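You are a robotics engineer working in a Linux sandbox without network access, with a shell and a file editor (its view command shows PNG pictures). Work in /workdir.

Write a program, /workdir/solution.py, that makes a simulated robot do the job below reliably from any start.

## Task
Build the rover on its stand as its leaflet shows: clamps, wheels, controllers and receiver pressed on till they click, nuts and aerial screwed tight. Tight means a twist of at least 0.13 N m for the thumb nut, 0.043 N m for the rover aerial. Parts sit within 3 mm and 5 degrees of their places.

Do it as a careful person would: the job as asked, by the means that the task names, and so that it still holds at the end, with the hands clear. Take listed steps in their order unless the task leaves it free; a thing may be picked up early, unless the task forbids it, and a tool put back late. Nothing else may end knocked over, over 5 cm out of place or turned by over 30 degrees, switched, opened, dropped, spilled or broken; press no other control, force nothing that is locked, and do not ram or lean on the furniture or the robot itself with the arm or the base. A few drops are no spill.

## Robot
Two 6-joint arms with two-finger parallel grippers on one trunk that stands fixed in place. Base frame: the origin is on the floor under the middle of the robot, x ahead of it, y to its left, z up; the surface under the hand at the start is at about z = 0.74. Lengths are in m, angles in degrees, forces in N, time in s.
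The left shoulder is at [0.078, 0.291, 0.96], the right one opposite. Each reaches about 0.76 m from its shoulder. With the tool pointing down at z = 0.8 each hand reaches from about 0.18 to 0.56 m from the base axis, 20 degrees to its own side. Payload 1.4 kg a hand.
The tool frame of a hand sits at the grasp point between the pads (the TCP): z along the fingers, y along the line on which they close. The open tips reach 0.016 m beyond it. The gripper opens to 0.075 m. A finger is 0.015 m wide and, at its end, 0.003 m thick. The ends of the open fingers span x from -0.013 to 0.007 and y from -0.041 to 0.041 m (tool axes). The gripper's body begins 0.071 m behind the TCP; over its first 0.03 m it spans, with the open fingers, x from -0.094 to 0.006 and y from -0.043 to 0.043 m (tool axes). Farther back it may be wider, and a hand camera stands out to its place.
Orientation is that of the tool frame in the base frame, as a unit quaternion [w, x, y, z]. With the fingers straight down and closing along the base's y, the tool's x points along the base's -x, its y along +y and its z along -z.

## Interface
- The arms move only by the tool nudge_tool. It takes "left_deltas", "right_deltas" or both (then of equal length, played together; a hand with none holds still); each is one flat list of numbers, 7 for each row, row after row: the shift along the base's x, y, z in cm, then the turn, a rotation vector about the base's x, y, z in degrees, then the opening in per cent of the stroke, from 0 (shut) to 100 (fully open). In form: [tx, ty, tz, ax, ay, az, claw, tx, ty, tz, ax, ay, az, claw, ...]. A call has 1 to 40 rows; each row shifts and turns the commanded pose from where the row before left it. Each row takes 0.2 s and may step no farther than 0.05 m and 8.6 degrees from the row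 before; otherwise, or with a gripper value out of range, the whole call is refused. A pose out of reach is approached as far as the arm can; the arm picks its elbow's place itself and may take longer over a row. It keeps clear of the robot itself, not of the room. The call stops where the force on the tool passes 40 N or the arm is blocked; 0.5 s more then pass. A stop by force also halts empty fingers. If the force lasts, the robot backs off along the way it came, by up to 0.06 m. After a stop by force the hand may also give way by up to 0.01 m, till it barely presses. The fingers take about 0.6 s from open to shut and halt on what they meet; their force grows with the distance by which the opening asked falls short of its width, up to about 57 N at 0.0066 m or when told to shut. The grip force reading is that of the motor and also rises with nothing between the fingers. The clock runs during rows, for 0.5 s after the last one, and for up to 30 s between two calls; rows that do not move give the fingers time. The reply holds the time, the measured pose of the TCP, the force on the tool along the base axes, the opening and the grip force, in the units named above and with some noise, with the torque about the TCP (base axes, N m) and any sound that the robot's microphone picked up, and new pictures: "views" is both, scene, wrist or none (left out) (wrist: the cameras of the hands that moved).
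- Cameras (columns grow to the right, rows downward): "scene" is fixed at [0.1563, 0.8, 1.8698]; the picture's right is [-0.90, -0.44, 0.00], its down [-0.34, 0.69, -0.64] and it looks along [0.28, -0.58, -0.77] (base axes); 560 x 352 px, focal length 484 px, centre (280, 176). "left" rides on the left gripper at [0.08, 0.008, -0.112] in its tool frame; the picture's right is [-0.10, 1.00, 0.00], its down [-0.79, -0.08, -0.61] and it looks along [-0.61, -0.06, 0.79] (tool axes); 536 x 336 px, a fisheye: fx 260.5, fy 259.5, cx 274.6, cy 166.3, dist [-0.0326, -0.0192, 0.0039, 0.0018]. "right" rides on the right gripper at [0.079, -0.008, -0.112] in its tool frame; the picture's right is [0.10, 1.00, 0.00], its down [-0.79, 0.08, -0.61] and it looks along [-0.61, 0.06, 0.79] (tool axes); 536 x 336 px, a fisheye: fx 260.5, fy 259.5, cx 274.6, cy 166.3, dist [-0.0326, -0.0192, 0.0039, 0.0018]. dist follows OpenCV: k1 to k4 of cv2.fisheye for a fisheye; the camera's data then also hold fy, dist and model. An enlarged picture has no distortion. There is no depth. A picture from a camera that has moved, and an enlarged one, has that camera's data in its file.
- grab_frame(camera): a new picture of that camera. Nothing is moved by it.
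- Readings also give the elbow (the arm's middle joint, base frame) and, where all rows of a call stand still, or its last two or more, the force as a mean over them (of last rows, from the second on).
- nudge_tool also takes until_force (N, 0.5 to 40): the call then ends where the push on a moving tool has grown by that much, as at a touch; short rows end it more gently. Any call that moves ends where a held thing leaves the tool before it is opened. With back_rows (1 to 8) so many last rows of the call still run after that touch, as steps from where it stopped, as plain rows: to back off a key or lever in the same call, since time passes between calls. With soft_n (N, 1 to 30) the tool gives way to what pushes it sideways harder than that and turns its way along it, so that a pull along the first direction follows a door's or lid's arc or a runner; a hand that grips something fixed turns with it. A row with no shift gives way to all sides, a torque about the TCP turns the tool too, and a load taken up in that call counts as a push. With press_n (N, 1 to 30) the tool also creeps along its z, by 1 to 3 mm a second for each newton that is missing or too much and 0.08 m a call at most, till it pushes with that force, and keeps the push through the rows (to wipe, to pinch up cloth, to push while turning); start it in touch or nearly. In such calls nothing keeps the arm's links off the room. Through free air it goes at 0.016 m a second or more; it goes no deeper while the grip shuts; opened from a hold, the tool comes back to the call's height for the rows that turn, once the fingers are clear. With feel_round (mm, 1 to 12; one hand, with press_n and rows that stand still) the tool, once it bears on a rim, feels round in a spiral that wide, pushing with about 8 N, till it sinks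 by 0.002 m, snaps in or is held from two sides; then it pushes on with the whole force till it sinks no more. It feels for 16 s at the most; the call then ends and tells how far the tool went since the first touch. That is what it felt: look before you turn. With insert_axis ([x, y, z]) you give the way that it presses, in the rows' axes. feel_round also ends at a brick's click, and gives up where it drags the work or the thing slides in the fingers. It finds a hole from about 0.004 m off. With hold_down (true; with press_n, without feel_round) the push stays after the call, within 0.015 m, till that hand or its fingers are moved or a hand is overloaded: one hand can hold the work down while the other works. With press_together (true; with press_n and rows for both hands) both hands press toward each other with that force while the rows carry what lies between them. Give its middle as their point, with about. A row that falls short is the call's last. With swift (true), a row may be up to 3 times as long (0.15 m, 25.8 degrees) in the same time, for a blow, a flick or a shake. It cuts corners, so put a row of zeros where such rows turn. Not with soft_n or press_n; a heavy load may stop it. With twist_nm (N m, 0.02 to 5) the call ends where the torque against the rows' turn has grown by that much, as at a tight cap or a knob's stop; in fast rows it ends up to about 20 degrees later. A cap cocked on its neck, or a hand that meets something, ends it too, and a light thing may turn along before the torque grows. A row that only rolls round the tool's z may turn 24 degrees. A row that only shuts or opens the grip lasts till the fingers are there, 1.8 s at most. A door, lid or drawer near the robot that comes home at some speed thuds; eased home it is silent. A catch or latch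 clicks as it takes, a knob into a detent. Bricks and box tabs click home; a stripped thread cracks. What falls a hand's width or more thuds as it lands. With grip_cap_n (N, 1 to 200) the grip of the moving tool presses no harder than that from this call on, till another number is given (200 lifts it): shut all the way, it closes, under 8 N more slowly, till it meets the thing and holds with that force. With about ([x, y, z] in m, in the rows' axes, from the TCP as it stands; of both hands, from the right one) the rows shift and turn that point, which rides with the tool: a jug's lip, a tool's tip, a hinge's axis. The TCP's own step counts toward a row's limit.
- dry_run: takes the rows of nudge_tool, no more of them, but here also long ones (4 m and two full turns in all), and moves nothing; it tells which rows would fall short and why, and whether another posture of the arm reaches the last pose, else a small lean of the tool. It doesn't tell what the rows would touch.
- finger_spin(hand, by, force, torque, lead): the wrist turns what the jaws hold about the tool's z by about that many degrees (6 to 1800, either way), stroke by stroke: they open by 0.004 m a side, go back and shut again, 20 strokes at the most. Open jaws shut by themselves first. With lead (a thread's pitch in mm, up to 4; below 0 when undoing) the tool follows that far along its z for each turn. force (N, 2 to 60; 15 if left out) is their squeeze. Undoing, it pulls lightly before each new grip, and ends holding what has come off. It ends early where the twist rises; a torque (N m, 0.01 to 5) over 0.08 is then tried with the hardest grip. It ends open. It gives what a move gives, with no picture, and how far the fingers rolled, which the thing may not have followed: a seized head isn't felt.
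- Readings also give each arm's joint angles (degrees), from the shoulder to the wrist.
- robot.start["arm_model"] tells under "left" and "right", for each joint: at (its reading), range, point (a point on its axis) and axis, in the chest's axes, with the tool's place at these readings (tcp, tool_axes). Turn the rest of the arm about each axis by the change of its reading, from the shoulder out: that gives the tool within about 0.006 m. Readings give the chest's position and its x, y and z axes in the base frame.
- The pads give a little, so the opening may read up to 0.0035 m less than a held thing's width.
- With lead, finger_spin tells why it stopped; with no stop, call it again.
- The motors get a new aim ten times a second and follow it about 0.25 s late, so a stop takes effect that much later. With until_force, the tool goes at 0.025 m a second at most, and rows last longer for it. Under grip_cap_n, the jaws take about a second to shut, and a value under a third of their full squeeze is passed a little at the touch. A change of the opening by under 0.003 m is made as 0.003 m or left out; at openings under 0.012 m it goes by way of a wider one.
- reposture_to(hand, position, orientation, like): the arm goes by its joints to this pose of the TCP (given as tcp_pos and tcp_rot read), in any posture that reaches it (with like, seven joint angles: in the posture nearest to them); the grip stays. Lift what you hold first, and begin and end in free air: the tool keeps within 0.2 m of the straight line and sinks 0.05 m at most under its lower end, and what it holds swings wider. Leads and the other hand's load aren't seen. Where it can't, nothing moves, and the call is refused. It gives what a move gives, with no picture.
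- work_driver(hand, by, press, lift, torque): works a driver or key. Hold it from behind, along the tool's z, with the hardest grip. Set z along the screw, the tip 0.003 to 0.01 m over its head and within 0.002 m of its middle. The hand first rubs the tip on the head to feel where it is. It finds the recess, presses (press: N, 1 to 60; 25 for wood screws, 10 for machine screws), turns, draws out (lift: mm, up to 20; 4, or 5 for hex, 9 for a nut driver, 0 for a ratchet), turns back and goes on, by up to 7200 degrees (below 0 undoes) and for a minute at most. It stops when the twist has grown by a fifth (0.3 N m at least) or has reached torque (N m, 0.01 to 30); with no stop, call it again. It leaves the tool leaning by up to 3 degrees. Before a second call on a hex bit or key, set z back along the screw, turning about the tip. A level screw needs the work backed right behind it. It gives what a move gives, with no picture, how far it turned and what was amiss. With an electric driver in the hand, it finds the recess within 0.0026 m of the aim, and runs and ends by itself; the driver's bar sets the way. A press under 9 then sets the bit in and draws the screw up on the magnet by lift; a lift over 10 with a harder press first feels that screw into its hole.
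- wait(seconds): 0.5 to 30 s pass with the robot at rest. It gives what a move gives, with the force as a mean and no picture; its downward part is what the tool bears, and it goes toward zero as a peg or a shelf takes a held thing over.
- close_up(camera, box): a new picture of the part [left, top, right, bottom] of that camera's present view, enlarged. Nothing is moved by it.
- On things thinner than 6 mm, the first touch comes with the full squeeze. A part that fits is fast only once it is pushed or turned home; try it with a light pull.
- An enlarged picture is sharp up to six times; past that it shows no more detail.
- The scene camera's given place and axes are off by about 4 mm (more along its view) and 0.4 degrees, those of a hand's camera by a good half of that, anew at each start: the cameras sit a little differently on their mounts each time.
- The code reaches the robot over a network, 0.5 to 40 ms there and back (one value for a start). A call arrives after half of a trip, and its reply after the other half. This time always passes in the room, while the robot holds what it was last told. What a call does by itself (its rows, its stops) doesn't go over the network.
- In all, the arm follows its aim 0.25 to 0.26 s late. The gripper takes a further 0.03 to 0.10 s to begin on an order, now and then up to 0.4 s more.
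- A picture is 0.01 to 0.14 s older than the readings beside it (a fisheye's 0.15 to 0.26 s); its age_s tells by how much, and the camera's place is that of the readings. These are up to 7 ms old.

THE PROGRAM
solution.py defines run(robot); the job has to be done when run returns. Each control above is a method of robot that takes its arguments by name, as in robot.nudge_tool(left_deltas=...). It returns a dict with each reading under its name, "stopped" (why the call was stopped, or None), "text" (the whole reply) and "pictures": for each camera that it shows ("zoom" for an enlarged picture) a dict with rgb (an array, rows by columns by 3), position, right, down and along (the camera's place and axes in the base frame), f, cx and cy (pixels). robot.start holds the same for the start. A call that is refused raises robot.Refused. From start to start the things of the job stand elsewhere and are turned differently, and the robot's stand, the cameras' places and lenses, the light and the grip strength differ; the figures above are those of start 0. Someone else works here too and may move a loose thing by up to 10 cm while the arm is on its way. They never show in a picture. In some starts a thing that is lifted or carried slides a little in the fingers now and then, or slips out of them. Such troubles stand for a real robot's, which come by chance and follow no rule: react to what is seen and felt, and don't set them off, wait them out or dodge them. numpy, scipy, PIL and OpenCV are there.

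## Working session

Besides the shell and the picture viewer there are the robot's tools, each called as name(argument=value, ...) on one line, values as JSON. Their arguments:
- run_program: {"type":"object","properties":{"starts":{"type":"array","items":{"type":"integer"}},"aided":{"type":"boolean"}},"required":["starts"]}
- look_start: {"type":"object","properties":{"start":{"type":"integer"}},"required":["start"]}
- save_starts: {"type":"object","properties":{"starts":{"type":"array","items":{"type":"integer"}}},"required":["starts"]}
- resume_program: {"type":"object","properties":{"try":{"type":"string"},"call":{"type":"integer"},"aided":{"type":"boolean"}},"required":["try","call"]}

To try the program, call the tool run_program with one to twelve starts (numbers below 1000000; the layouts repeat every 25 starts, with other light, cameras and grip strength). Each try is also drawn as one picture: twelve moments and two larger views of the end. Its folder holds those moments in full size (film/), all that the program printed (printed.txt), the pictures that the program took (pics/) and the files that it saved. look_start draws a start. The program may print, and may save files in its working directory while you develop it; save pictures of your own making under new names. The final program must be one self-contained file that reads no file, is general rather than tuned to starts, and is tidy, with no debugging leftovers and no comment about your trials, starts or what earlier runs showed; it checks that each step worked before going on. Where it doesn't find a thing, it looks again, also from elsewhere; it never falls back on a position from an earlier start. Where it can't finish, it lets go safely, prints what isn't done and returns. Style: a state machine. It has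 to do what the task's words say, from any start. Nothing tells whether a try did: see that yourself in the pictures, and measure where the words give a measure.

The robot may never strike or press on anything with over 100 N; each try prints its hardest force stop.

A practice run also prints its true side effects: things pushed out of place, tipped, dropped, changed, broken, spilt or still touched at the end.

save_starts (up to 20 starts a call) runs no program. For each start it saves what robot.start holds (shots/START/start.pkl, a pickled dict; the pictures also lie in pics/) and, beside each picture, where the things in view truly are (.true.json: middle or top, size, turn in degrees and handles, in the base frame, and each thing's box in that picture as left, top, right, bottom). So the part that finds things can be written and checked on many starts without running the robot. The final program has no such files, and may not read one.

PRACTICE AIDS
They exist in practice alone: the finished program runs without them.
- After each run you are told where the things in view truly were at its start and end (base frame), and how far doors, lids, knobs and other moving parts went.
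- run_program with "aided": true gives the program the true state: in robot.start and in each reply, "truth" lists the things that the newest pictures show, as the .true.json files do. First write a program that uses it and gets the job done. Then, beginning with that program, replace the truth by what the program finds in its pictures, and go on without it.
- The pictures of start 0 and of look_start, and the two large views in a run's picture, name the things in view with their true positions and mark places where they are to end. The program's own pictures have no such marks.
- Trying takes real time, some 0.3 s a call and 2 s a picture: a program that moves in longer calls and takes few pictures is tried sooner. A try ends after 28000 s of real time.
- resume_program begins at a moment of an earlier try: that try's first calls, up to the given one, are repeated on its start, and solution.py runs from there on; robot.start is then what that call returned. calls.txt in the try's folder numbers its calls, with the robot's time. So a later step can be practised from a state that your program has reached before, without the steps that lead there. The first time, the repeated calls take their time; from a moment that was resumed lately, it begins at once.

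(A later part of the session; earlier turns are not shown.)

```bash
cd /workdir/runs/036_start110; grep -n "see chassis" log.txt | head -60 | cut -c1-130; ls tr | grep -E "^03[2-8].*jpg" | tr '\n' ' '; cat /tmp/crop.py
```

```text
20:[18 43s]   see chassis found 0.69 sure 0.0 surprise 1.3 moved [ -2.16  -3.98  -2.38   1.16 -24.16  13.94]
21:[20 49s]   see chassis found 0.79 sure 0.0 surprise 1.3 moved [ 0.21  0.01  0.08 -0.6   1.24  0.89]
22:[23 54s]   see chassis found 0.68 sure 0.0 surprise 2.0 moved [0.21 0.12 0.21 0.63 1.75 1.39]
23:[25 59s]   see chassis found 0.65 sure 0.0 surprise 0.9 moved [-0.01  0.02 -0.18 -0.41 -0.18 -1.25]
24:[27 63s]   see chassis found 0.73 sure 0.0 surprise 1.7 moved [ 0.05  0.07 -0.05 -0.17 -0.31 -0.93]
25:[31 69s]   see chassis found 0.68 sure 0.0 surprise 20.9 moved [-0.1  -0.02 -0.15  2.23 -2.16  2.26]
26:[33 74s]   see chassis found 0.71 sure 0.0 surprise 6.2 moved [ 0.04  0.13 -0.06 -1.59  0.7  -1.52]
27:[36 79s]   see chassis found 0.71 sure 0.0 surprise 3.9 moved [-0.02 -0.04 -0.02  0.89 -0.85  0.58]
29:[42 93s]   see chassis found 0.42 sure 0.0 surprise 3.7 moved [  0.44   2.28  -1.6  -11.2  -15.25 -19.  ]
31:[47 103s]   see chassis found 0.56 sure 0.0 surprise 1.9 moved [  0.25   6.86  -1.91 -14.56 -11.36 -17.21]
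32:[49 110s]   see chassis found 0.71 sure 0.0 surprise 2.5 moved [ 0.61  0.43 -0.15  0.6  -0.73  3.36]
33:[51 115s]   see chassis found 0.69 sure 0.0 surprise 4.6 moved [-0.07  0.18 -0.65  1.85 -1.05 -0.28]
34:[53 119s]   see chassis found 0.75 sure 0.0 surprise 1.9 moved [ 0.03  0.1  -0.14 -0.01 -1.3  -0.01]
35:[55 123s]   see chassis found 0.74 sure 0.0 surprise 8.9 moved [ 0.19  0.13 -0.18 -1.47 -1.83 -0.62]
36:[57 128s]   see chassis found 0.78 sure 0.0 surprise 1.4 moved [ 0.09  0.08  0.12 -0.06 -0.03  0.44]
37:[60 133s]   see chassis found 0.71 sure 0.0 surprise 4.8 moved [ 0.08  0.04 -0.05  1.18  0.51  0.7 ]
109:[117 252s]   see chassis found 0.7 sure 0.0 surprise 0.7 moved [-0.05 -0.04 -0.03  0.43 -0.31  0.2 ]
114:[120 256s]   see chassis found 0.61 sure 0.0 surprise 1.5 moved [-0.12 -0.04 -0.06  0.64  0.29  0.11]
122:[135 272s]   see chassis found 0.54 sure 0.0 surprise 0.5 moved [ 0.18  0.18 -0.36 -0.56  0.63  0.26]
125:[140 280s]   see chassis found 0.67 sure 0.0 surprise 1.8 moved [-0.06 -0.05 -0.13 -0.42 -0.38  0.55]
151:[154 312s]   see chassis found 0.69 sure 0.0 surprise 12.9 moved [ 0.19 -0.02 -0.19  2.63 -2.18  0.39]
156:[157 316s]   see chassis found 0.7 sure 0.0 surprise 6.1 moved [ 0.1   0.1  -0.13  1.35 -1.96  0.34]
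164:[172 332s]   see chassis found 0.59 sure 0.0 surprise 1.5 moved [-0.07  0.22  0.58 -0.04 -2.51  0.59]
167:[176 339s]   see chassis found 0.67 sure 0.0 surprise 1.7 moved [ 0.03  0.03  0.09 -0.77  0.52  0.43]
188:[189 366s]   see chassis found 0.72 sure 0.0 surprise 16.2 moved [ 0.07  0.15 -0.03 -1.37  1.31 -1.88]
193:[191 370s]   see chassis found 0.68 sure 0.0 surprise 4.4 moved [-0.07  0.02 -0.12 -1.7  -0.41 -0.05]
202:[202 382s]   see chassis found 0.71 sure 0.0 surprise 6.0 moved [ 0.07  0.16 -0.01 -1.61 -0.32 -0.3 ]
205:[206 388s]   see chassis found 0.72 sure 0.0 surprise 2.3 moved [ 0.04  0.1   0.05 -0.46 -0.36  0.5 ]
226:[223 417s]   see chassis found 0.68 sure 0.0 surprise 11.2 moved [ 0.12  0.12  0.17 -2.13  0.15 -0.69]
231:[225 421s]   see chassis found 0.68 sure 0.0 surprise 10.8 moved [ 0.1   0.03  0.07 -2.08 -0.29 -0.48]
239:[235 433s]   see chassis found 0.65 sure 0.0 surprise 6.1 moved [ 0.02  0.08 -0.01 -1.33 -0.5  -0.61]
242:[239 439s]   see chassis found 0.66 sure 0.0 surprise 2.3 moved [ 0.09  0.08 -0.03 -0.79  0.19  0.17]
269:[253 483s]   see chassis found 0.78 sure 0.0 surprise 5.0 moved [-0.   -0.1   0.08 -0.17  0.44 -1.83]
273:[255 486s]   see chassis found 0.68 sure 0.0 surprise 3.6 moved [-0.02 -0.05  0.01 -0.73 -0.8  -1.04]
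278:[264 494s]   see chassis found 0.65 sure 0.0 surprise 4.5 moved [-0.05 -0.04 -0.04 -1.08 -0.53 -1.01]
281:[268 500s]   see chassis found 0.7 sure 0.0 surprise 1.8 moved [ 0.04 -0.1   0.1  -0.33 -0.2  -0.38]
285:[272 514s]   see chassis found 0.8 sure 0.0 surprise 8.0 moved [ 0.06 -0.02  0.07  1.76  0.05  0.34]
291:[284 532s]   see chassis found 0.69 sure 0.0 surprise 45.0 moved [ 0.09 -0.13  0.22  3.11  2.6   1.44]
329:[322 595s]   see chassis found 0.62 sure 0.0 surprise 24.2 moved [ 0.31 -0.16 -0.04 -2.12  3.65 -2.48]
333:[324 598s]   see chassis found 0.64 sure 0.0 surprise 20.9 moved [ 0.21 -0.06 -0.1  -2.79  2.72 -1.52]
342:[337 611s]   see chassis found 0.55 sure 0.0 surprise 1.1 moved [ 0.12  0.12 -0.03 -2.56  1.39 -1.06]
345:[341 618s]   see chassis found 0.48 sure 0.0 surprise 0.8 moved [ 0.14  0.14 -0.15 -2.4   0.21 -0.17]
350:[343 625s]   see chassis found 0.72 sure 0.0 surprise 5.8 moved [-0.05  0.04  0.27 -1.11  0.02 -0.07]
356:[345 631s]   see chassis found 0.71 sure 0.0 surprise 2.6 moved [-0.03  0.02  0.11 -0.23 -0.74 -0.42]
363:[358 653s]   see chassis found 0.71 sure 0.0 surprise 1.6 moved [ 0.02 -0.    0.04  0.52 -0.05  0.56]
368:[360 657s]   see chassis found 0.74 sure 0.0 surprise 1.6 moved [-0.02  0.06  0.05 -0.67 -0.19 -0.35]
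374:[362 663s]   see chassis found 0.75 sure 0.0 surprise 1.5 moved [-0.06  0.    0.09 -0.06  0.97 -0.16]
377:[373 677s]   see chassis found 0.64 sure 0.0 surprise 1.6 moved [ 0.01  0.04 -0.09  0.76 -0.29  0.03]
382:[375 682s]   see chassis found 0.73 sure 0.0 surprise 1.7 moved [ 0.02  0.03  0.06 -0.88  0.28 -0.02]
522:[642 1107s]   see chassis found 0.68 sure 0.0 surprise 5.5 moved [ 0.15 -0.06  0.06  1.63  0.53 -0.08]
525:[644 1110s]   see chassis found 0.88 sure 0.0 surprise 2.3 moved [ 0.09  0.01 -0.09 -0.58  0.04  0.54]
530:[654 1119s]   see chassis found 0.71 sure 0.0 surprise 18.1 moved [ 0.08 -0.09 -0.28 -0.25 -0.71  2.15]
533:[659 1124s]   see chassis found 0.72 sure 0.0 surprise 8.3 moved [ 0.07 -0.1  -0.12  1.2  -1.03  0.2 ]
537:[661 1129s]   see chassis found 0.7 sure 0.0 surprise 1.8 moved [ 0.06 -0.05 -0.11 -0.06  0.53 -0.12]
542:[671 1145s]   see chassis found 0.66 sure 0.0 surprise 6.1 moved [ 0.08 -0.11 -0.17  0.15  0.82  0.7 ]
566:[685 1174s]   see chassis found 0.65 sure 0.0 surprise 29.6 moved [-0.05  0.24 -0.69  1.9  -2.25 -0.31]
569:[687 1177s]   see chassis found 0.68 sure 0.0 surprise 29.5 moved [-0.04  0.32 -0.67  0.56 -0.76 -0.71]
574:[696 1186s]   see chassis found 0.66 sure 0.0 surprise 11.8 moved [-0.08  0.09 -0.36  0.15  0.61  0.19]
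577:[700 1190s]   see chassis found 0.66 sure 0.0 surprise 23.5 moved [-0.03  0.05 -0.56  2.06 -0.26 -0.6 ]
581:[703 1196s]   see chassis found 0.76 sure 0.0 surprise 17.5 moved [-0.02  0.13 -0.36  1.89  0.23  1.08]
0320_clamp.jpg 0322_chassis.jpg 0322_clamp.jpg 0322x_clamp.jpg 0324_chassis.jpg 0324_clamp.jpg 0324x_clamp.jpg 0337_chassis.jpg 0337_clamp.jpg 0337x_clamp.jpg 0341_chassis.jpg 0341_clamp.jpg 0341x_clamp.jpg 0341xx_clamp.jpg 0343_chassis.jpg 0343_clamp.jpg 0343x_clamp.jpg 0343xx_clamp.jpg 0345_chassis.jpg 0358_chassis.jpg 0358_clamp.jpg 0358x_clamp.jpg 0358xx_clamp.jpg 0360_chassis.jpg 0360_clamp.jpg 0360x_clamp.jpg 0360xx_clamp.jpg 0362_chassis.jpg 0373_chassis.jpg 0373_clamp.jpg 0373x_clamp.jpg 0373xx_clamp.jpg 0375_chassis.jpg 0375_clamp.jpg 0375x_clamp.jpg 0381_clamp.jpg 0381x_clamp.jpg 0384_round.jpg import sys; sys.path.insert(0,'/workdir/dev')
from harness import *
from i_machine import *
ims=[]
for f in sys.argv[2:]:
    t=pickle.load(open(f.replace('.jpg','.pkl'),'rb')); v=View(t['rgb'],t['f'],t['centre'],t['pose'])
    name=f.split('_')[-1].split('.')[0]
    uv=v.pixel(move(t['fit'],SURFACES[name])); c=uv.mean(0); h=np.ptp(uv,axis=0).max()*0.7
    im=Image.fromarray(t['rgb']).crop((int(c[0]-h),int(c[1]-h),int(c[0]+h),int(c[1]+h))).resize((320,320),Image.LANCZOS).rotate(180); ims.append(im)
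n=int(sys.argv[1]); W=Image.new('RGB',(320*n,320*((len(ims)+n-1)//n)))
for i,im in enumerate(ims): W.paste(im,(320*(i%n),320*(i//n)))
W.save('/tmp/a.png')
```

```bash
cd /workdir/runs/036_start110/tr; python - <<'EOF'
from PIL import Image
import pickle
fs=['0324x_clamp','0337x_clamp','0341xx_clamp','0343xx_clamp','0358xx_clamp','0360xx_clamp','0375x_clamp','0381x_clamp']
W=Image.new('RGB',(1600,800))
for i,f in enumerate(fs):
    W.paste(Image.open(f+'.jpg').resize((400,400)).rotate(180),(400*(i%4),400*(i//4)))
W.save('/tmp/b.png')
EOF
python /tmp/crop.py 4 0324x_clamp.jpg 0337x_clamp.jpg 0341xx_clamp.jpg 0343xx_clamp.jpg 0358xx_clamp.jpg 0360xx_clamp.jpg 0375x_clamp.jpg 0381x_clamp.jpg; cat /workdir/src/b_models.py
```

```text
from a_geometry import *  #dev


# ---------------------------------------------------------------- solid models

class Solid:
    """A convex body between two matching polygons. An unseen one only hides and blocks."""

    def __init__(self, lower, upper, paint, seen=True):
        lower, upper = np.array(lower, float) * MM, np.array(upper, float) * MM
        n = len(lower)
        i = np.arange(n)
        j = (i + 1) % n
        self.corners = np.vstack([lower, upper])
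        self.centre = self.corners.mean(0)
        self.radius = np.linalg.norm(self.corners - self.centre, axis=1).max()
        caps = [np.cross(p - p.mean(0), p[j] - p.mean(0)).sum(0) for p in (lower, upper)]
        normals = np.vstack([caps, np.cross(upper[j] - lower, upper - lower[j])])
        normals /= np.linalg.norm(normals, axis=1)[:, None]
        anchors = np.vstack([lower[0], upper[0], lower])
        self.normals = normals * np.sign(((anchors - self.centre) * normals).sum(1))[:, None]
        self.offsets = (anchors * self.normals).sum(1)
        self.edges = np.vstack([np.c_[i, j, 0 * i, 2 + i], np.c_[n + i, n + j, 0 * i + 1, 2 + i],
                                np.c_[j, n + j, 2 + i, 2 + j]])
        self.sharp = (normals[self.edges[:, 2]] * normals[self.edges[:, 3]]).sum(1) ** 2 < 0.72
        self.paint, self.seen = paint, seen

    def moved(self, M):
        return Solid(*np.split(move(M, self.corners) / MM, 2), self.paint, self.seen)


def span(half, at=0.0):
    return at - half, at + half


def taper(lower, upper, zs, paint, seen=True):
    """A body between two upright rectangles, each given as (xs, ys)."""
    rings = [[(xs[0], ys[0], z), (xs[1], ys[0], z), (xs[1], ys[1], z), (xs[0], ys[1], z)]
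             for (xs, ys), z in zip((lower, upper), zs)]
    return Solid(*rings, paint, seen)


def box(xs, ys, zs, paint, seen=True):
    return taper((xs, ys), (xs, ys), zs, paint, seen)


def rod(radii, zs, paint, x=0.0, sides=24, seen=True):
    a = np.arange(sides) * 2 * np.pi / sides
    rings = [np.c_[x + r * np.cos(a), r * np.sin(a), 0 * a + z] for r, z in zip(np.broadcast_to(radii, 2), zs)]
    return Solid(*rings, paint, seen)


def fence(x, inner, outer, zs, paint, y=0.0):
    return ([box(span(outer[0], x), (y + s * inner[1], y + s * outer[1]), zs, paint) for s in (-1, 1)]
            + [box((x + s * inner[0], x + s * outer[0]), span(outer[1], y), zs, paint) for s in (-1, 1)])


AXLE, POST, POST_TOP, STUD_TOP, SOCKET_TOP = 62.1, 43.55, 33.2, 44.9, 20.35
WALL_INSIDE, WALL_TOP = 49.3, 15.6
DECK_FLOOR, MAST, MAST_FOOT, MAST_TOP = 3.0, 73.1, 8.2, 14.7
CONTROLLER_X, RECEIVER_X, TYRE = 15.95, -71.45, 27.7


def chassis_model():
    solids = [box(span(91.8), span(52.07), (-2.6, 0), 'dark'), box((-92, -88.3), span(51.9), (0, 6.4), 'orange'),
              *fence(0, (35.5, 18), (37.7, 20.2), (0, 5.4), 'dark')]
    for s in (-1, 1):
        wall = (s * WALL_INSIDE, s * 52.07)
        solids += [box(span(AXLE - 4.6), wall, (0, WALL_TOP), 'dark'),
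                   *fence(s * AXLE, (7.46, 3.1), (10.04, 6.04), (0, SOCKET_TOP), 'dark'),
                   rod(4.55, (0, POST_TOP), 'brass', s * POST, 6),
                   rod(2.5, (POST_TOP, STUD_TOP - 1.5), 'steel', s * POST),
                   rod((2.5, 1.5), (STUD_TOP - 1.5, STUD_TOP), 'steel', s * POST),
                   box(span(25.9), (s * 52.7, s * 59.9), (-32.5, 4.7), 'wood'),
                   box((s * 92.2, s * 98.4), span(16.9), (-32.5, 4.7), 'wood')]
        for e in (-1, 1):
            solids += [box((e * (AXLE + 4.6), e * 88), wall, (0, WALL_TOP), 'dark'),
                       box(span(4.6, e * AXLE), wall, (0, 5), 'dark')]
            solids += [box((e * AXLE + k * 10.43, e * AXLE + k * 13), (s * 6.5, s * WALL_INSIDE), (0, 7), 'dark')
                       for k in (-1, 1)]
    return solids


MODELS = {
    'chassis': chassis_model(),
    'motor': [rod((9, 10), (-28.5, -27.5), 'black'), rod(10, (-27.5, -24.7), 'black'), rod(10, (-24.7, -19.6), 'steel'),
              rod(10, (-19.6, -9.7), 'red'), rod(10, (-9.7, -3.6), 'steel'),
              box(span(9.7), span(9.7), (-3.6, 12.85), 'brass'), rod(3.5, (12.85, 18.1), 'brass'),
              rod(2.5, (18.1, 27), 'steel'), rod((2.5, 1.5), (27, 28.5), 'steel')],
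    'clamp': [box(span(37.6), span(8), (0, 8.8), 'orange'), box(span(3), span(7), (-10.7, 0), 'orange'),
              taper((span(1.85), span(5.85)), (span(3), span(7)), (-11.9, -10.7), 'orange')],
    'wheel': [rod(TYRE, span(7.95), 'black', sides=48), rod(19.6, span(9.9), 'yellow', sides=36),
              rod(2.6, (-9.92, -5), 'hole'), *[rod((26.8, 25.85), (s * 7.95, s * 9.88), 'black', sides=48) for s in (-1, 1)]],
    'battery': [box(span(35.15), span(17.5), (0, 18.85), 'blue')],
    'deck': [box(span(88), span(26), (0, DECK_FLOOR), 'blue'),
             *[box(span(88), (s * 23.7, s * 26), (DECK_FLOOR, 9.5), 'blue') for s in (-1, 1)],
             *[s for x in (CONTROLLER_X, -CONTROLLER_X) for s in fence(x, (11.35, 15.85), (13.6, 18.1), (DECK_FLOOR, 7.3), 'blue')],
             *fence(RECEIVER_X, (10.85, 17.3), (13.05, 19.55), (DECK_FLOOR, 7.3), 'blue'),
             *[rod(3, (0.01, DECK_FLOOR + 0.01), 'hole', s * POST) for s in (-1, 1)],
             rod(6.5, (DECK_FLOOR, MAST_FOOT), 'brass', MAST, 6), rod(2.5, (MAST_FOOT, MAST_TOP - 1.5), 'steel', MAST),
             rod((2.5, 1.5), (MAST_TOP - 1.5, MAST_TOP), 'steel', MAST)],
    'nut': [rod(9.92, (3.2, 13.1), 'red'), rod(6.2, (0, 3.2), 'red'), rod(2.8, (1, 13.12), 'hole')],
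    'controller': [box(span(15.45), span(10.75), (0, 7.4), 'red'), box(span(13.45), span(9.8), (7.4, 8.7), 'steel'),
                   *[box(span(0.47, 3.71 * k), span(9.8), (8.7, 16.1), 'steel') for k in np.arange(-3.5, 4)]],
    'receiver': [box(span(17.1), span(11), (0, 13.7), 'dark'), box((-15.1, 6.05), span(9.1), (13.7, 13.72), 'white')],
    'aerial': [rod(6.3, (0, 28.7), 'black'), rod((6.3, 4.25), (28.7, 34.2), 'black'), rod((4.25, 3.5), (34.2, 77.6), 'black'),
               rod((3.5, 2.35), (77.6, 80), 'black')],
    'holder': [box(span(21.8), span(21.8), (0, 3.3), 'wood'), *fence(0, (8.3, 8.3), (13.4, 13.4), (3.3, 13.7), 'wood')],
    'rack': [box((-33, 139), span(48), (0, 5), 'wood'), *fence(73, (8.3, 4.4), (15, 11), (5, 16.7), 'wood'),
             rod(2.2, (5, 14), 'wood', 122, 8),
             *[s for y in (-26, 26) for s in fence(0, (22, 11.5), (25.5, 15), (5, 10), 'wood', y)]],
}
CONTENTS = {'rack': [('wheel', pose(rx(-90), (0, y * MM, 33 * MM))) for y in (-26, 26)],
            'holder': [('aerial', shift(z=3.3))]}

FINGER = [((-5.6, 6), (0, 2.8), 16), ((-22, 6), (0, 6.4), -5.5), ((-40.5, 6), (0.85, 15.8), -30),
          ((-94, 6), (3, 27), -70)]
PALM = [box((-100, 6.5), span(45), (-102, -70), 'finger', False),
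        box((-100, -14), span(30), (-200, -102), 'finger', False),
        box((-14, 80), span(14), (-136, -124), 'finger', False),
        box(span(14, 84), span(22), (-132, -104), 'finger', False)]
PALM_CORNERS = np.vstack([s.corners for s in PALM])


@functools.lru_cache(64)
def fingers(width, paint='finger'):
    """The two fingers in the tool's frame, at an opening given in metres."""
    sides = [[((xs, [s * (y + width / MM / 2) for y in ys]), z) for xs, ys, z in FINGER] for s in (-1, 1)]
    return [taper(a[0], b[0], (a[1], b[1]), paint, b[1] > -40) for rings in sides for a, b in zip(rings, rings[1:])]
```

View /tmp/a.png

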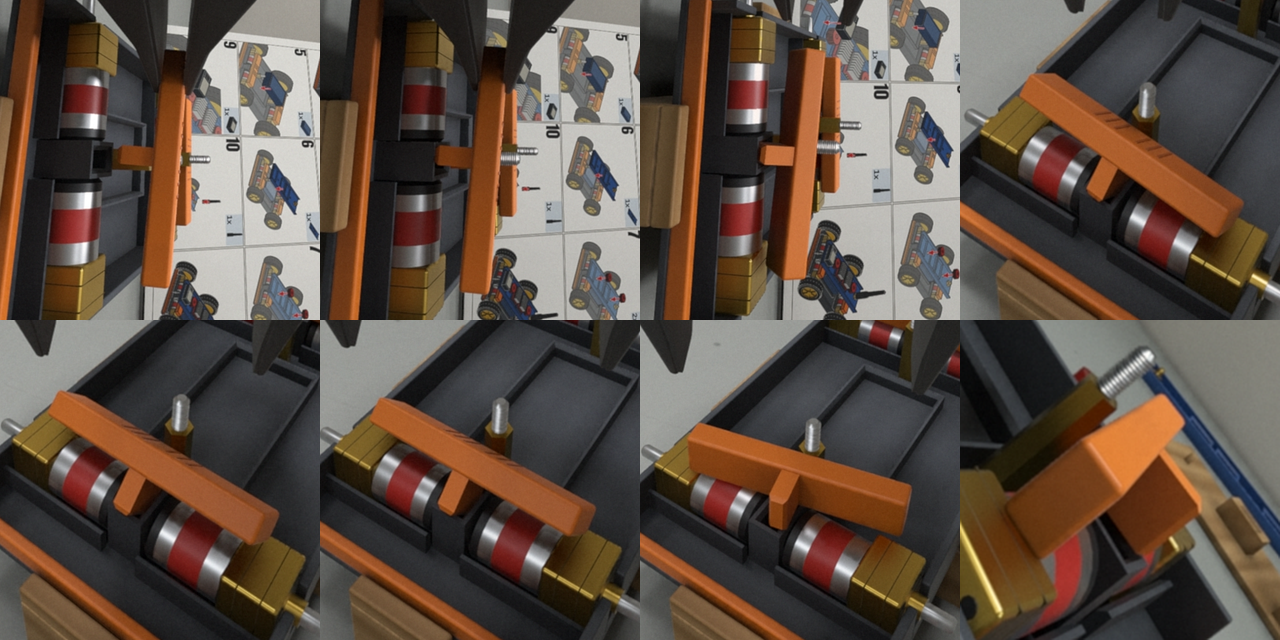

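View /tmp/b.png

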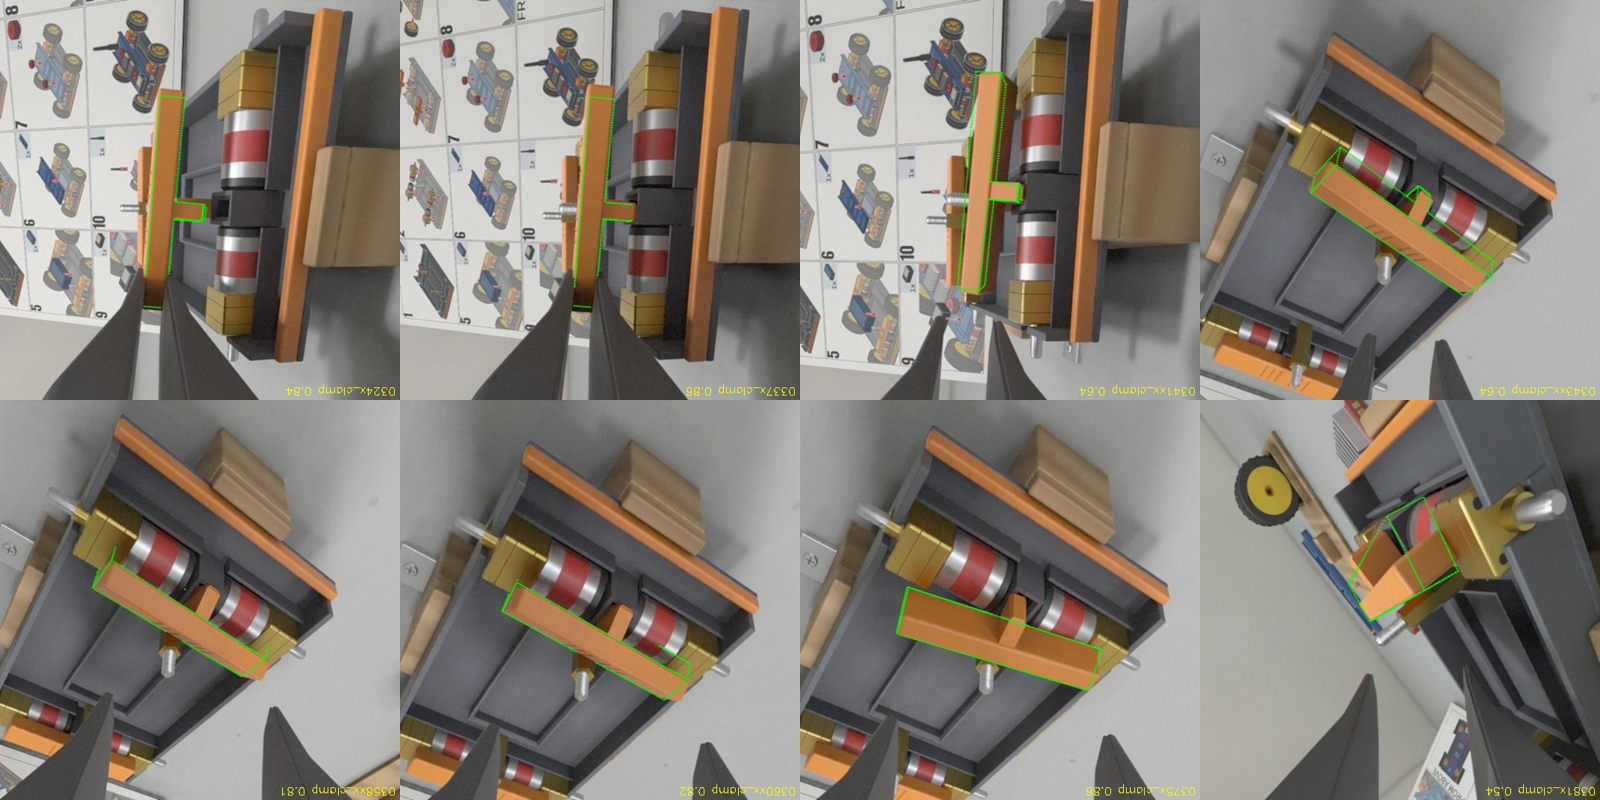

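```bash
cd /workdir; cat > /tmp/cl.py <<'EOF'
import glob,re,numpy as np
for f in sorted(glob.glob('/workdir/runs/03[246]_start*/log.txt')):
    L=open(f).read().split('\n'); i=0
    while i<len(L):
        if re.search(r'STATE fit [45] clamp',L[i]):
            j=i+1; out=[]
            while 'STATE' not in L[j]:
                m=re.search(r'(advance|pushed  \(3,\)|aim) (-?[\d.]+) \[ *(-?[\d.]+) +(-?[\d.]+)',L[j])
                if m: out.append(f'{m.group(1)[:2]}{float(m.group(2)):.1f}'+(f'({float(m.group(3)):.0f},{float(m.group(4)):.0f})' if m.group(1)=='aim' else ''))
                j+=1
            k=j; mis=[]
            while k<len(L) and 'STATE accept' not in L[k] and 'STATE plan' not in L[k]:
                m=re.search(r'MISFIT clamp \[([^\]]*)\] ([\d.]+) ([\d.]+)',L[k])
                if m: mis.append('[%s|%.0f|%s]'%(','.join('%.0f'%float(x) for x in m.group(1).split()),float(m.group(2)),m.group(3)[1:]))
                if 'STATE fasten' in L[k]: mis.append('F')
                k+=1
            print(f[14:17],f[23:26].strip('/'),L[i].split()[-2],' '.join(out[1:])[:110],' '.join(mis)[:110]); i=k
        i+=1
EOF
python /tmp/cl.py
```

```text
032 12 4 ai12.3(0,0) ad2.4 ad-0.6 ai-2.5(-1,-0) [-0,0,1|3|.64] F [-0,-0,-0|0|.76]
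032 12 5 ai9.1(3,1) ad1.9 ad1.8 pu1.2 ad1.6 pu-0.5 ai1.6(-3,1) ad4.7 pu4.6 ad5.8 pu5.5 ad2.9 ad2.9 pu-2.8 ai-5.8(8,2) a [-0,-0,-0|3|.66] F [-0,-0,0|1|.71]
032 13 4 ai11.9(-0,-0) ad3.5 pu1.6 ad2.7 pu1.2 ad3.6 pu1.9 ad3.2 pu1.2 ai-1.6(-1,1) [-0,-0,1|2|.66] F [-1,-0,0|1|.69]
032 13 5  
032 13 5 ai10.8(-1,0) ad4.7 ad2.6 pu-4.8 ai-4.4(1,-1) [-0,0,1|2|.72] F [1,1,-2|2|.88]
032 14 4 ai10.1(-0,-0) ad1.9 ad1.8 pu-3.4 ai-2.3(-1,0) [0,0,1|3|.63] F [-0,-0,-0|0|.67]
032 14 5 ai10.7(5,-2) ad2.3 ad2.1 pu2.2 ad2.2 pu1.9 ad2.4 pu1.6 ad2.1 pu1.4 ad2.1 pu1.5 ai0.0(4,-0) [0,0,1|2|.73] F [-0,0,0|1|.7]
032 15 4 ai7.6(-2,2) ad3.0 ad2.3 pu-4.2 ai-2.5(-0,0) [0,-0,1|3|.68] F [0,0,-1|1|.74]
032 15 5 ai11.7(-1,0) ad4.8 pu4.3 ad4.7 pu-2.1 ai-2.0(-2,-0) [-0,-0,1|2|.73] F [-0,-0,-0|1|.73]
032 16 4 ai8.4(-2,-3) ad2.8 ad2.8 pu-2.2 ai-0.2(2,-0) [0,0,1|3|.61] F [-1,-0,0|1|.65]
032 16 5 ai10.8(-3,-2) ad1.7 ad-0.8 ai-4.1(2,1) [-0,0,2|1|.68] F [0,0,-1|1|.78]
032 17 4 ai9.1(-1,1) ad5.0 pu3.5 ad4.2 pu2.6 ad4.1 pu1.3 ad2.1 pu-4.2 ai-2.3(-1,1) [0,0,1|3|.63] F [-0,-0,-0|1|.71]
032 17 5 ai9.9(-0,0) ad0.3 ai-2.5(0,-1) [-0,0,1|4|.72] F [1,1,-2|2|.96]
032 18 4 ai11.2(1,-1) ad3.7 ad-0.1 ai-2.4(-1,0) [0,0,1|1|.7] F [0,-1,1|0|.82]
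032 18 5 ai11.4(0,0) ad2.5 ad2.3 pu-3.0 ai-2.3(-1,0) [-1,-0,1|2|.7] F [-0,-0,-0|1|.73]
032 19 4 ai9.3(-0,3) ad4.1 ad2.9 pu-4.4 ai-2.3(-1,1) [0,0,1|2|.7] F [0,0,-0|1|.63]
032 19 5 ai10.5(1,2) ad1.4 ad1.7 pu-2.4 ai-2.2(-1,1) [0,0,1|2|.68] F [0,0,-1|1|.87]
032 20 4 ai9.9(0,2) ad2.7 ad1.9 pu1.0 ad2.8 pu-3.6 ai-2.2(-1,1) [0,0,1|2|.67] F [0,-0,1|0|.85]
032 20 5 ai10.8(-2,0) ad4.4 ad4.0 pu-2.1 ai-2.9(-1,0) [-0,-0,1|3|.68] F [-0,-0,-0|1|.73]
032 21 4 ai9.5(1,-5) ad0.7 ai-2.9(1,0) [0,-0,1|3|.66] F [-0,-0,-0|1|.7]
032 21 5 ai11.6(1,2) ad1.6 ad-1.5 ai-1.6(-2,1) [-0,0,1|2|.69] F [-0,-0,0|1|.73]
032 22 4 ai11.2(-2,-1) ad2.9 ad2.3 pu-2.8 ai-1.8(-5,-0) [0,0,1|3|.68] F [0,-0,-0|1|.66]
032 22 5 ai11.6(-1,2) ad2.6 ad2.5 pu-3.2 ai-2.0(-0,0) [-0,0,1|3|.67] F [1,1,-1|2|.88]
032 23 4 ai9.6(-2,0) ad2.6 ad2.4 pu1.4 ad3.6 pu2.0 ad3.4 pu1.5 ad2.4 pu0.8 ai-2.4(-1,1) [0,0,1|3|.63] F [0,0,-1|1|.78]
032 23 5 ai9.7(-3,-1) ad3.1 ad2.6 pu0.7 ai-2.9(2,1) [1,-0,-1|2|.61] F [-1,-0,1|1|.73]
034 100 4 ai10.0(-0,2) ad2.5 ad2.7 pu-4.4 ai-2.3(-2,1) [0,0,1|3|.68] F [0,0,0|1|.71] [-0,0,1|1|.77] F [-0,-0,-0|0|.69]
034 100 5 ai9.1(-1,-1) ad1.3 ad-0.7 ai-0.3(0,-2) [0,-0,1|2|.7] F [-0,1,-2|3|.9]
034 101 4 ai10.2(-3,-0) ad3.5 ad2.9 pu-3.4 ai-2.2(-1,-1) [-0,-0,1|2|.67] F [0,0,0|1|.71] [-0,0,1|1|.78] F [-1,0,0|1|.71]
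034 101 5 ai10.9(-1,-1) ad0.5 ai-3.4(0,1) [1,0,1|2|.71] F [-1,0,0|1|.69]
034 102 4 ai9.8(-2,0) ad3.4 ad3.7 pu2.5 ad2.3 pu0.6 ai-2.0(-1,1) [0,0,1|2|.62] F [0,0,0|1|.73] [-1,-0,1|1|.78] F [-1,0,0|1|.73]
034 102 5 ai10.5(-0,0) ad2.1 ad2.1 pu-3.5 ai-3.0(-0,-0) [1,-0,1|2|.7] F [-0,-0,0|0|.7]
034 103 4 ai9.2(-3,-1) ad2.2 ad0.4 ai-2.5(-1,-0) [-0,-0,1|2|.64] F [-0,0,-0|0|.66]
034 103 5 ai10.9(-2,3) ad2.5 ad2.7 pu-1.0 ai-4.1(6,-3) [-0,-0,1|2|.71] F [-0,0,0|1|.75]
034 104 4 ai9.1(-2,-1) ad3.9 ad3.5 pu-4.3 ai-2.4(-1,-1) [-0,-0,1|2|.64] F [-0,-0,-0|0|.67]
034 104 5 ai9.1(5,-2) ad2.0 ad1.3 pu0.9 ad1.2 pu0.7 ai1.3(2,-3) ad1.7 ad1.8 pu1.6 ad1.7 pu1.5 ad1.9 pu1.5 ad2.4 pu1.3 ai [0,0,0|2|.81] F [-1,0,0|1|.77]
034 105 4 ai10.8(-1,1) ad3.4 ad2.7 pu-3.4 ai-3.0(-1,0) [0,0,1|2|.64] F [-1,-0,0|1|.71]
034 105 5 ai11.0(-1,-1) ad2.0 ad0.6 ai0.5(-1,0) [-0,0,1|2|.67] F [1,1,-2|2|.88]
034 106 4 ai9.7(-2,1) ad3.7 ad2.6 pu-5.5 ai-2.4(-1,1) [0,0,1|3|.66] F [-0,-0,-0|1|.7]
034 106 5 ai10.9(-1,3) ad1.4 ad-0.9 ai-2.3(-0,-1) [0,0,1|2|.68] F [0,1,-1|1|.9]
034 108 4 ai10.5(-2,1) ad2.8 ad2.5 pu-3.2 ai-2.4(-2,-1) [0,-0,1|2|.67] F [-0,0,-0|1|.74]
034 108 5 ai9.8(1,-1) ad2.8 ad1.6 pu-3.3 ai-2.8(-0,0) [-0,-0,1|2|.69] F [-0,-0,-0|1|.72]
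034 109 4 ai9.8(-0,-1) ad2.5 ad1.5 pu-3.9 ai-2.7(1,0) [0,-0,1|2|.65] F [0,0,-1|1|.73]
034 109 5 ai12.1(-1,1) ad2.6 ad-1.3 ai-2.2(-0,0) [-0,1,1|2|.65] F [1,0,-1|1|.76]
034 116 4 ai9.5(-4,-2) ad4.5 pu3.3 ad3.7 pu3.1 ad3.9 pu3.0 ad4.1 pu3.6 ad4.4 ad3.7 pu2.8 ai4.2(2,2) ad3.4 ad2.5 pu-2.9 a [-0,-0,1|2|.68] F [-1,-0,0|0|.73]
034 116 5 ai11.1(-3,-1) ad1.6 ad2.0 pu-3.3 ai-3.1(-0,1) [1,0,1|3|.7] F [1,1,-2|2|.85]
034 99 4 ai9.4(-1,0) ad-0.1 ai-2.5(-1,-0) [0,-0,1|2|.64] F [0,0,-1|1|.66]
034 99 5 ai10.7(-5,3) ad6.4 pu6.2 ad6.1 pu5.6 ad7.9 pu5.6 ad6.2 pu5.3 ad6.5 pu6.3 ai7.1(1,1) ad7.2 pu7.0 ad6.2 pu5.5 ad 
034 99 5 ai8.7(-0,-0) ad-0.5 ai-3.3(-1,1) [0,0,1|3|.74] F [-0,0,1|1|.71]
036 110 4 ai8.3(-3,2) ad2.1 ad-1.4 ai-2.5(-0,0) [0,0,1|2|.64] F [0,-0,-1|1|.62]
036 110 5 ai7.8(7,2) ad1.6 ad1.6 pu1.2 ad1.2 pu0.8 ai0.3(7,2) [4,-1,9|11|.58] [0,-1,8|6|.41] F [7,1,-3|7|.61] [7,1,-3|9|.59] F [12,2,-4|16|.63] [11,0,4|37|.85]
036 111 4 ai11.0(-1,1) ad3.5 ad2.6 pu-4.2 ai-2.3(-1,1) [0,0,1|3|.63] F [0,-0,-2|2|.94]
036 111 5 ai10.7(-2,-0) ad3.1 ad2.7 pu-2.3 ai-2.8(-2,0) [-0,0,1|3|.62] F [-0,-0,0|0|.69]
036 112 4 ai7.5(-2,-5) ad4.4 ad4.2 pu0.9 ad3.6 pu1.6 ad2.6 pu-3.7 ai-2.2(-2,-1) [0,-0,1|3|.58] F [0,0,-1|1|.73]
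036 112 5 ai8.3(2,-1) ad1.6 ad1.4 pu-1.0 ai1.0(-2,0) ad3.2 pu-2.9 ai-2.1(-2,1) [-0,0,1|2|.67] F [-0,-0,-0|1|.79]
036 113 4 ai10.4(-2,-2) ad2.2 ad1.6 pu-3.1 ai-2.0(-3,2) [0,0,1|3|.68] F [-1,-0,0|0|.64]
036 113 5 ai7.0(1,1) ad1.5 ad1.0 pu-4.1 ai-1.3(4,1) [0,0,-1|3|.64] F [0,0,-1|1|.83]
036 114 4 ai9.5(-2,-1) ad5.1 pu-3.3 ai-2.2(-1,0) [-0,0,1|3|.64] F [-0,-0,-0|0|.68]
036 114 5 ai8.6(4,-0) ad2.0 ad1.9 pu0.9 ad1.8 pu1.0 ad1.6 ad1.6 pu0.9 ai4.2(-7,2) ad6.3 pu5.5 ad5.2 pu3.6 ad2.4 pu-2.3 a [0,0,1|1|.75] F [0,-0,-1|2|.78]
036 115 4 ai9.4(-1,2) ad-0.4 ai-2.4(-1,0) [1,0,1|3|.67] F [0,0,-1|1|.78]
036 115 5 ai11.0(-2,1) ad0.6 ai-1.5(-2,-1) [-0,-0,1|2|.69] F [-1,-0,0|1|.71]
036 117 4 ai10.9(-1,1) ad2.0 ad-1.8 ai-2.3(-1,1) [-0,0,1|3|.64] F [-1,-0,0|1|.71]
036 117 5 ai10.8(1,-1) ad2.3 ad2.2 pu-2.3 ai-1.9(-1,0) [-0,0,1|2|.68] F [1,1,-2|2|.89]
036 118 4 ai10.7(-3,0) ad3.0 ad-0.5 ai-2.5(-3,-0) [0,-0,1|2|.64] F [0,-1,1|1|.83]
036 118 5 ai9.2(4,0) ad1.4 ad1.1 pu1.1 ad1.3 pu0.8 ai3.8(-6,2) ad4.5 pu4.2 ad4.8 pu4.7 ad3.9 ad3.3 pu-2.8 ai-3.2(-0,1) [1,0,-0|2|.68] F [-0,-0,-0|1|.73]
036 119 4 ai9.8(-0,1) ad3.0 ad-1.9 ai-2.4(-1,1) [0,0,1|3|.62] F [0,0,-1|1|.75]
036 119 5 ai11.6(-1,1) ad3.9 pu-3.1 ai-2.1(-1,1) [0,0,1|2|.64] F [1,1,-3|2|.95]
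036 120 4 ai7.9(1,3) ad3.5 pu-3.7 ai-2.4(-1,1) [0,0,1|3|.64] F [0,-1,1|0|.84]
036 120 5 ai12.0(-2,-2) ad5.6 pu5.2 ad5.7 pu5.4 ad5.5 pu5.4 ai6.1(-1,-0) ad7.2 pu6.7 ad5.7 pu4.8 ad7.0 pu7.1 ai7.3(-2,0) [-0,0,1|2|.66] F [-0,-0,-0|0|.74]
036 121 4 ai9.8(-1,-2) ad3.6 ad3.7 pu1.9 ad4.0 pu2.0 ad3.3 pu1.7 ai2.8(-1,-0) ad4.1 pu3.8 ad3.5 pu-2.1 ai-1.8(-0,-0) [-0,-0,1|3|.63] F [-0,0,-0|0|.7]
036 121 5 ai11.9(-0,2) ad5.2 pu4.8 ad5.7 pu5.0 ad5.4 pu4.8 ad5.7 pu5.1 ai5.5(1,-2) ad5.6 pu5.5 ad4.3 ad2.8 pu-2.1 ai-2.1 [-0,0,2|5|.95] F [-0,-0,0|0|.78]
036 123 4 ai10.7(-1,-1) ad2.4 ad2.5 pu-3.9 ai-2.1(-1,1) [0,-1,1|3|.61] F [0,0,-1|1|.83]
036 123 5 ai10.7(-0,1) ad2.7 ad1.9 pu1.3 ad2.2 pu1.7 ad2.0 pu-3.2 ai-2.5(-0,0) [0,-0,1|1|.69] F [-0,-0,0|1|.71]
```

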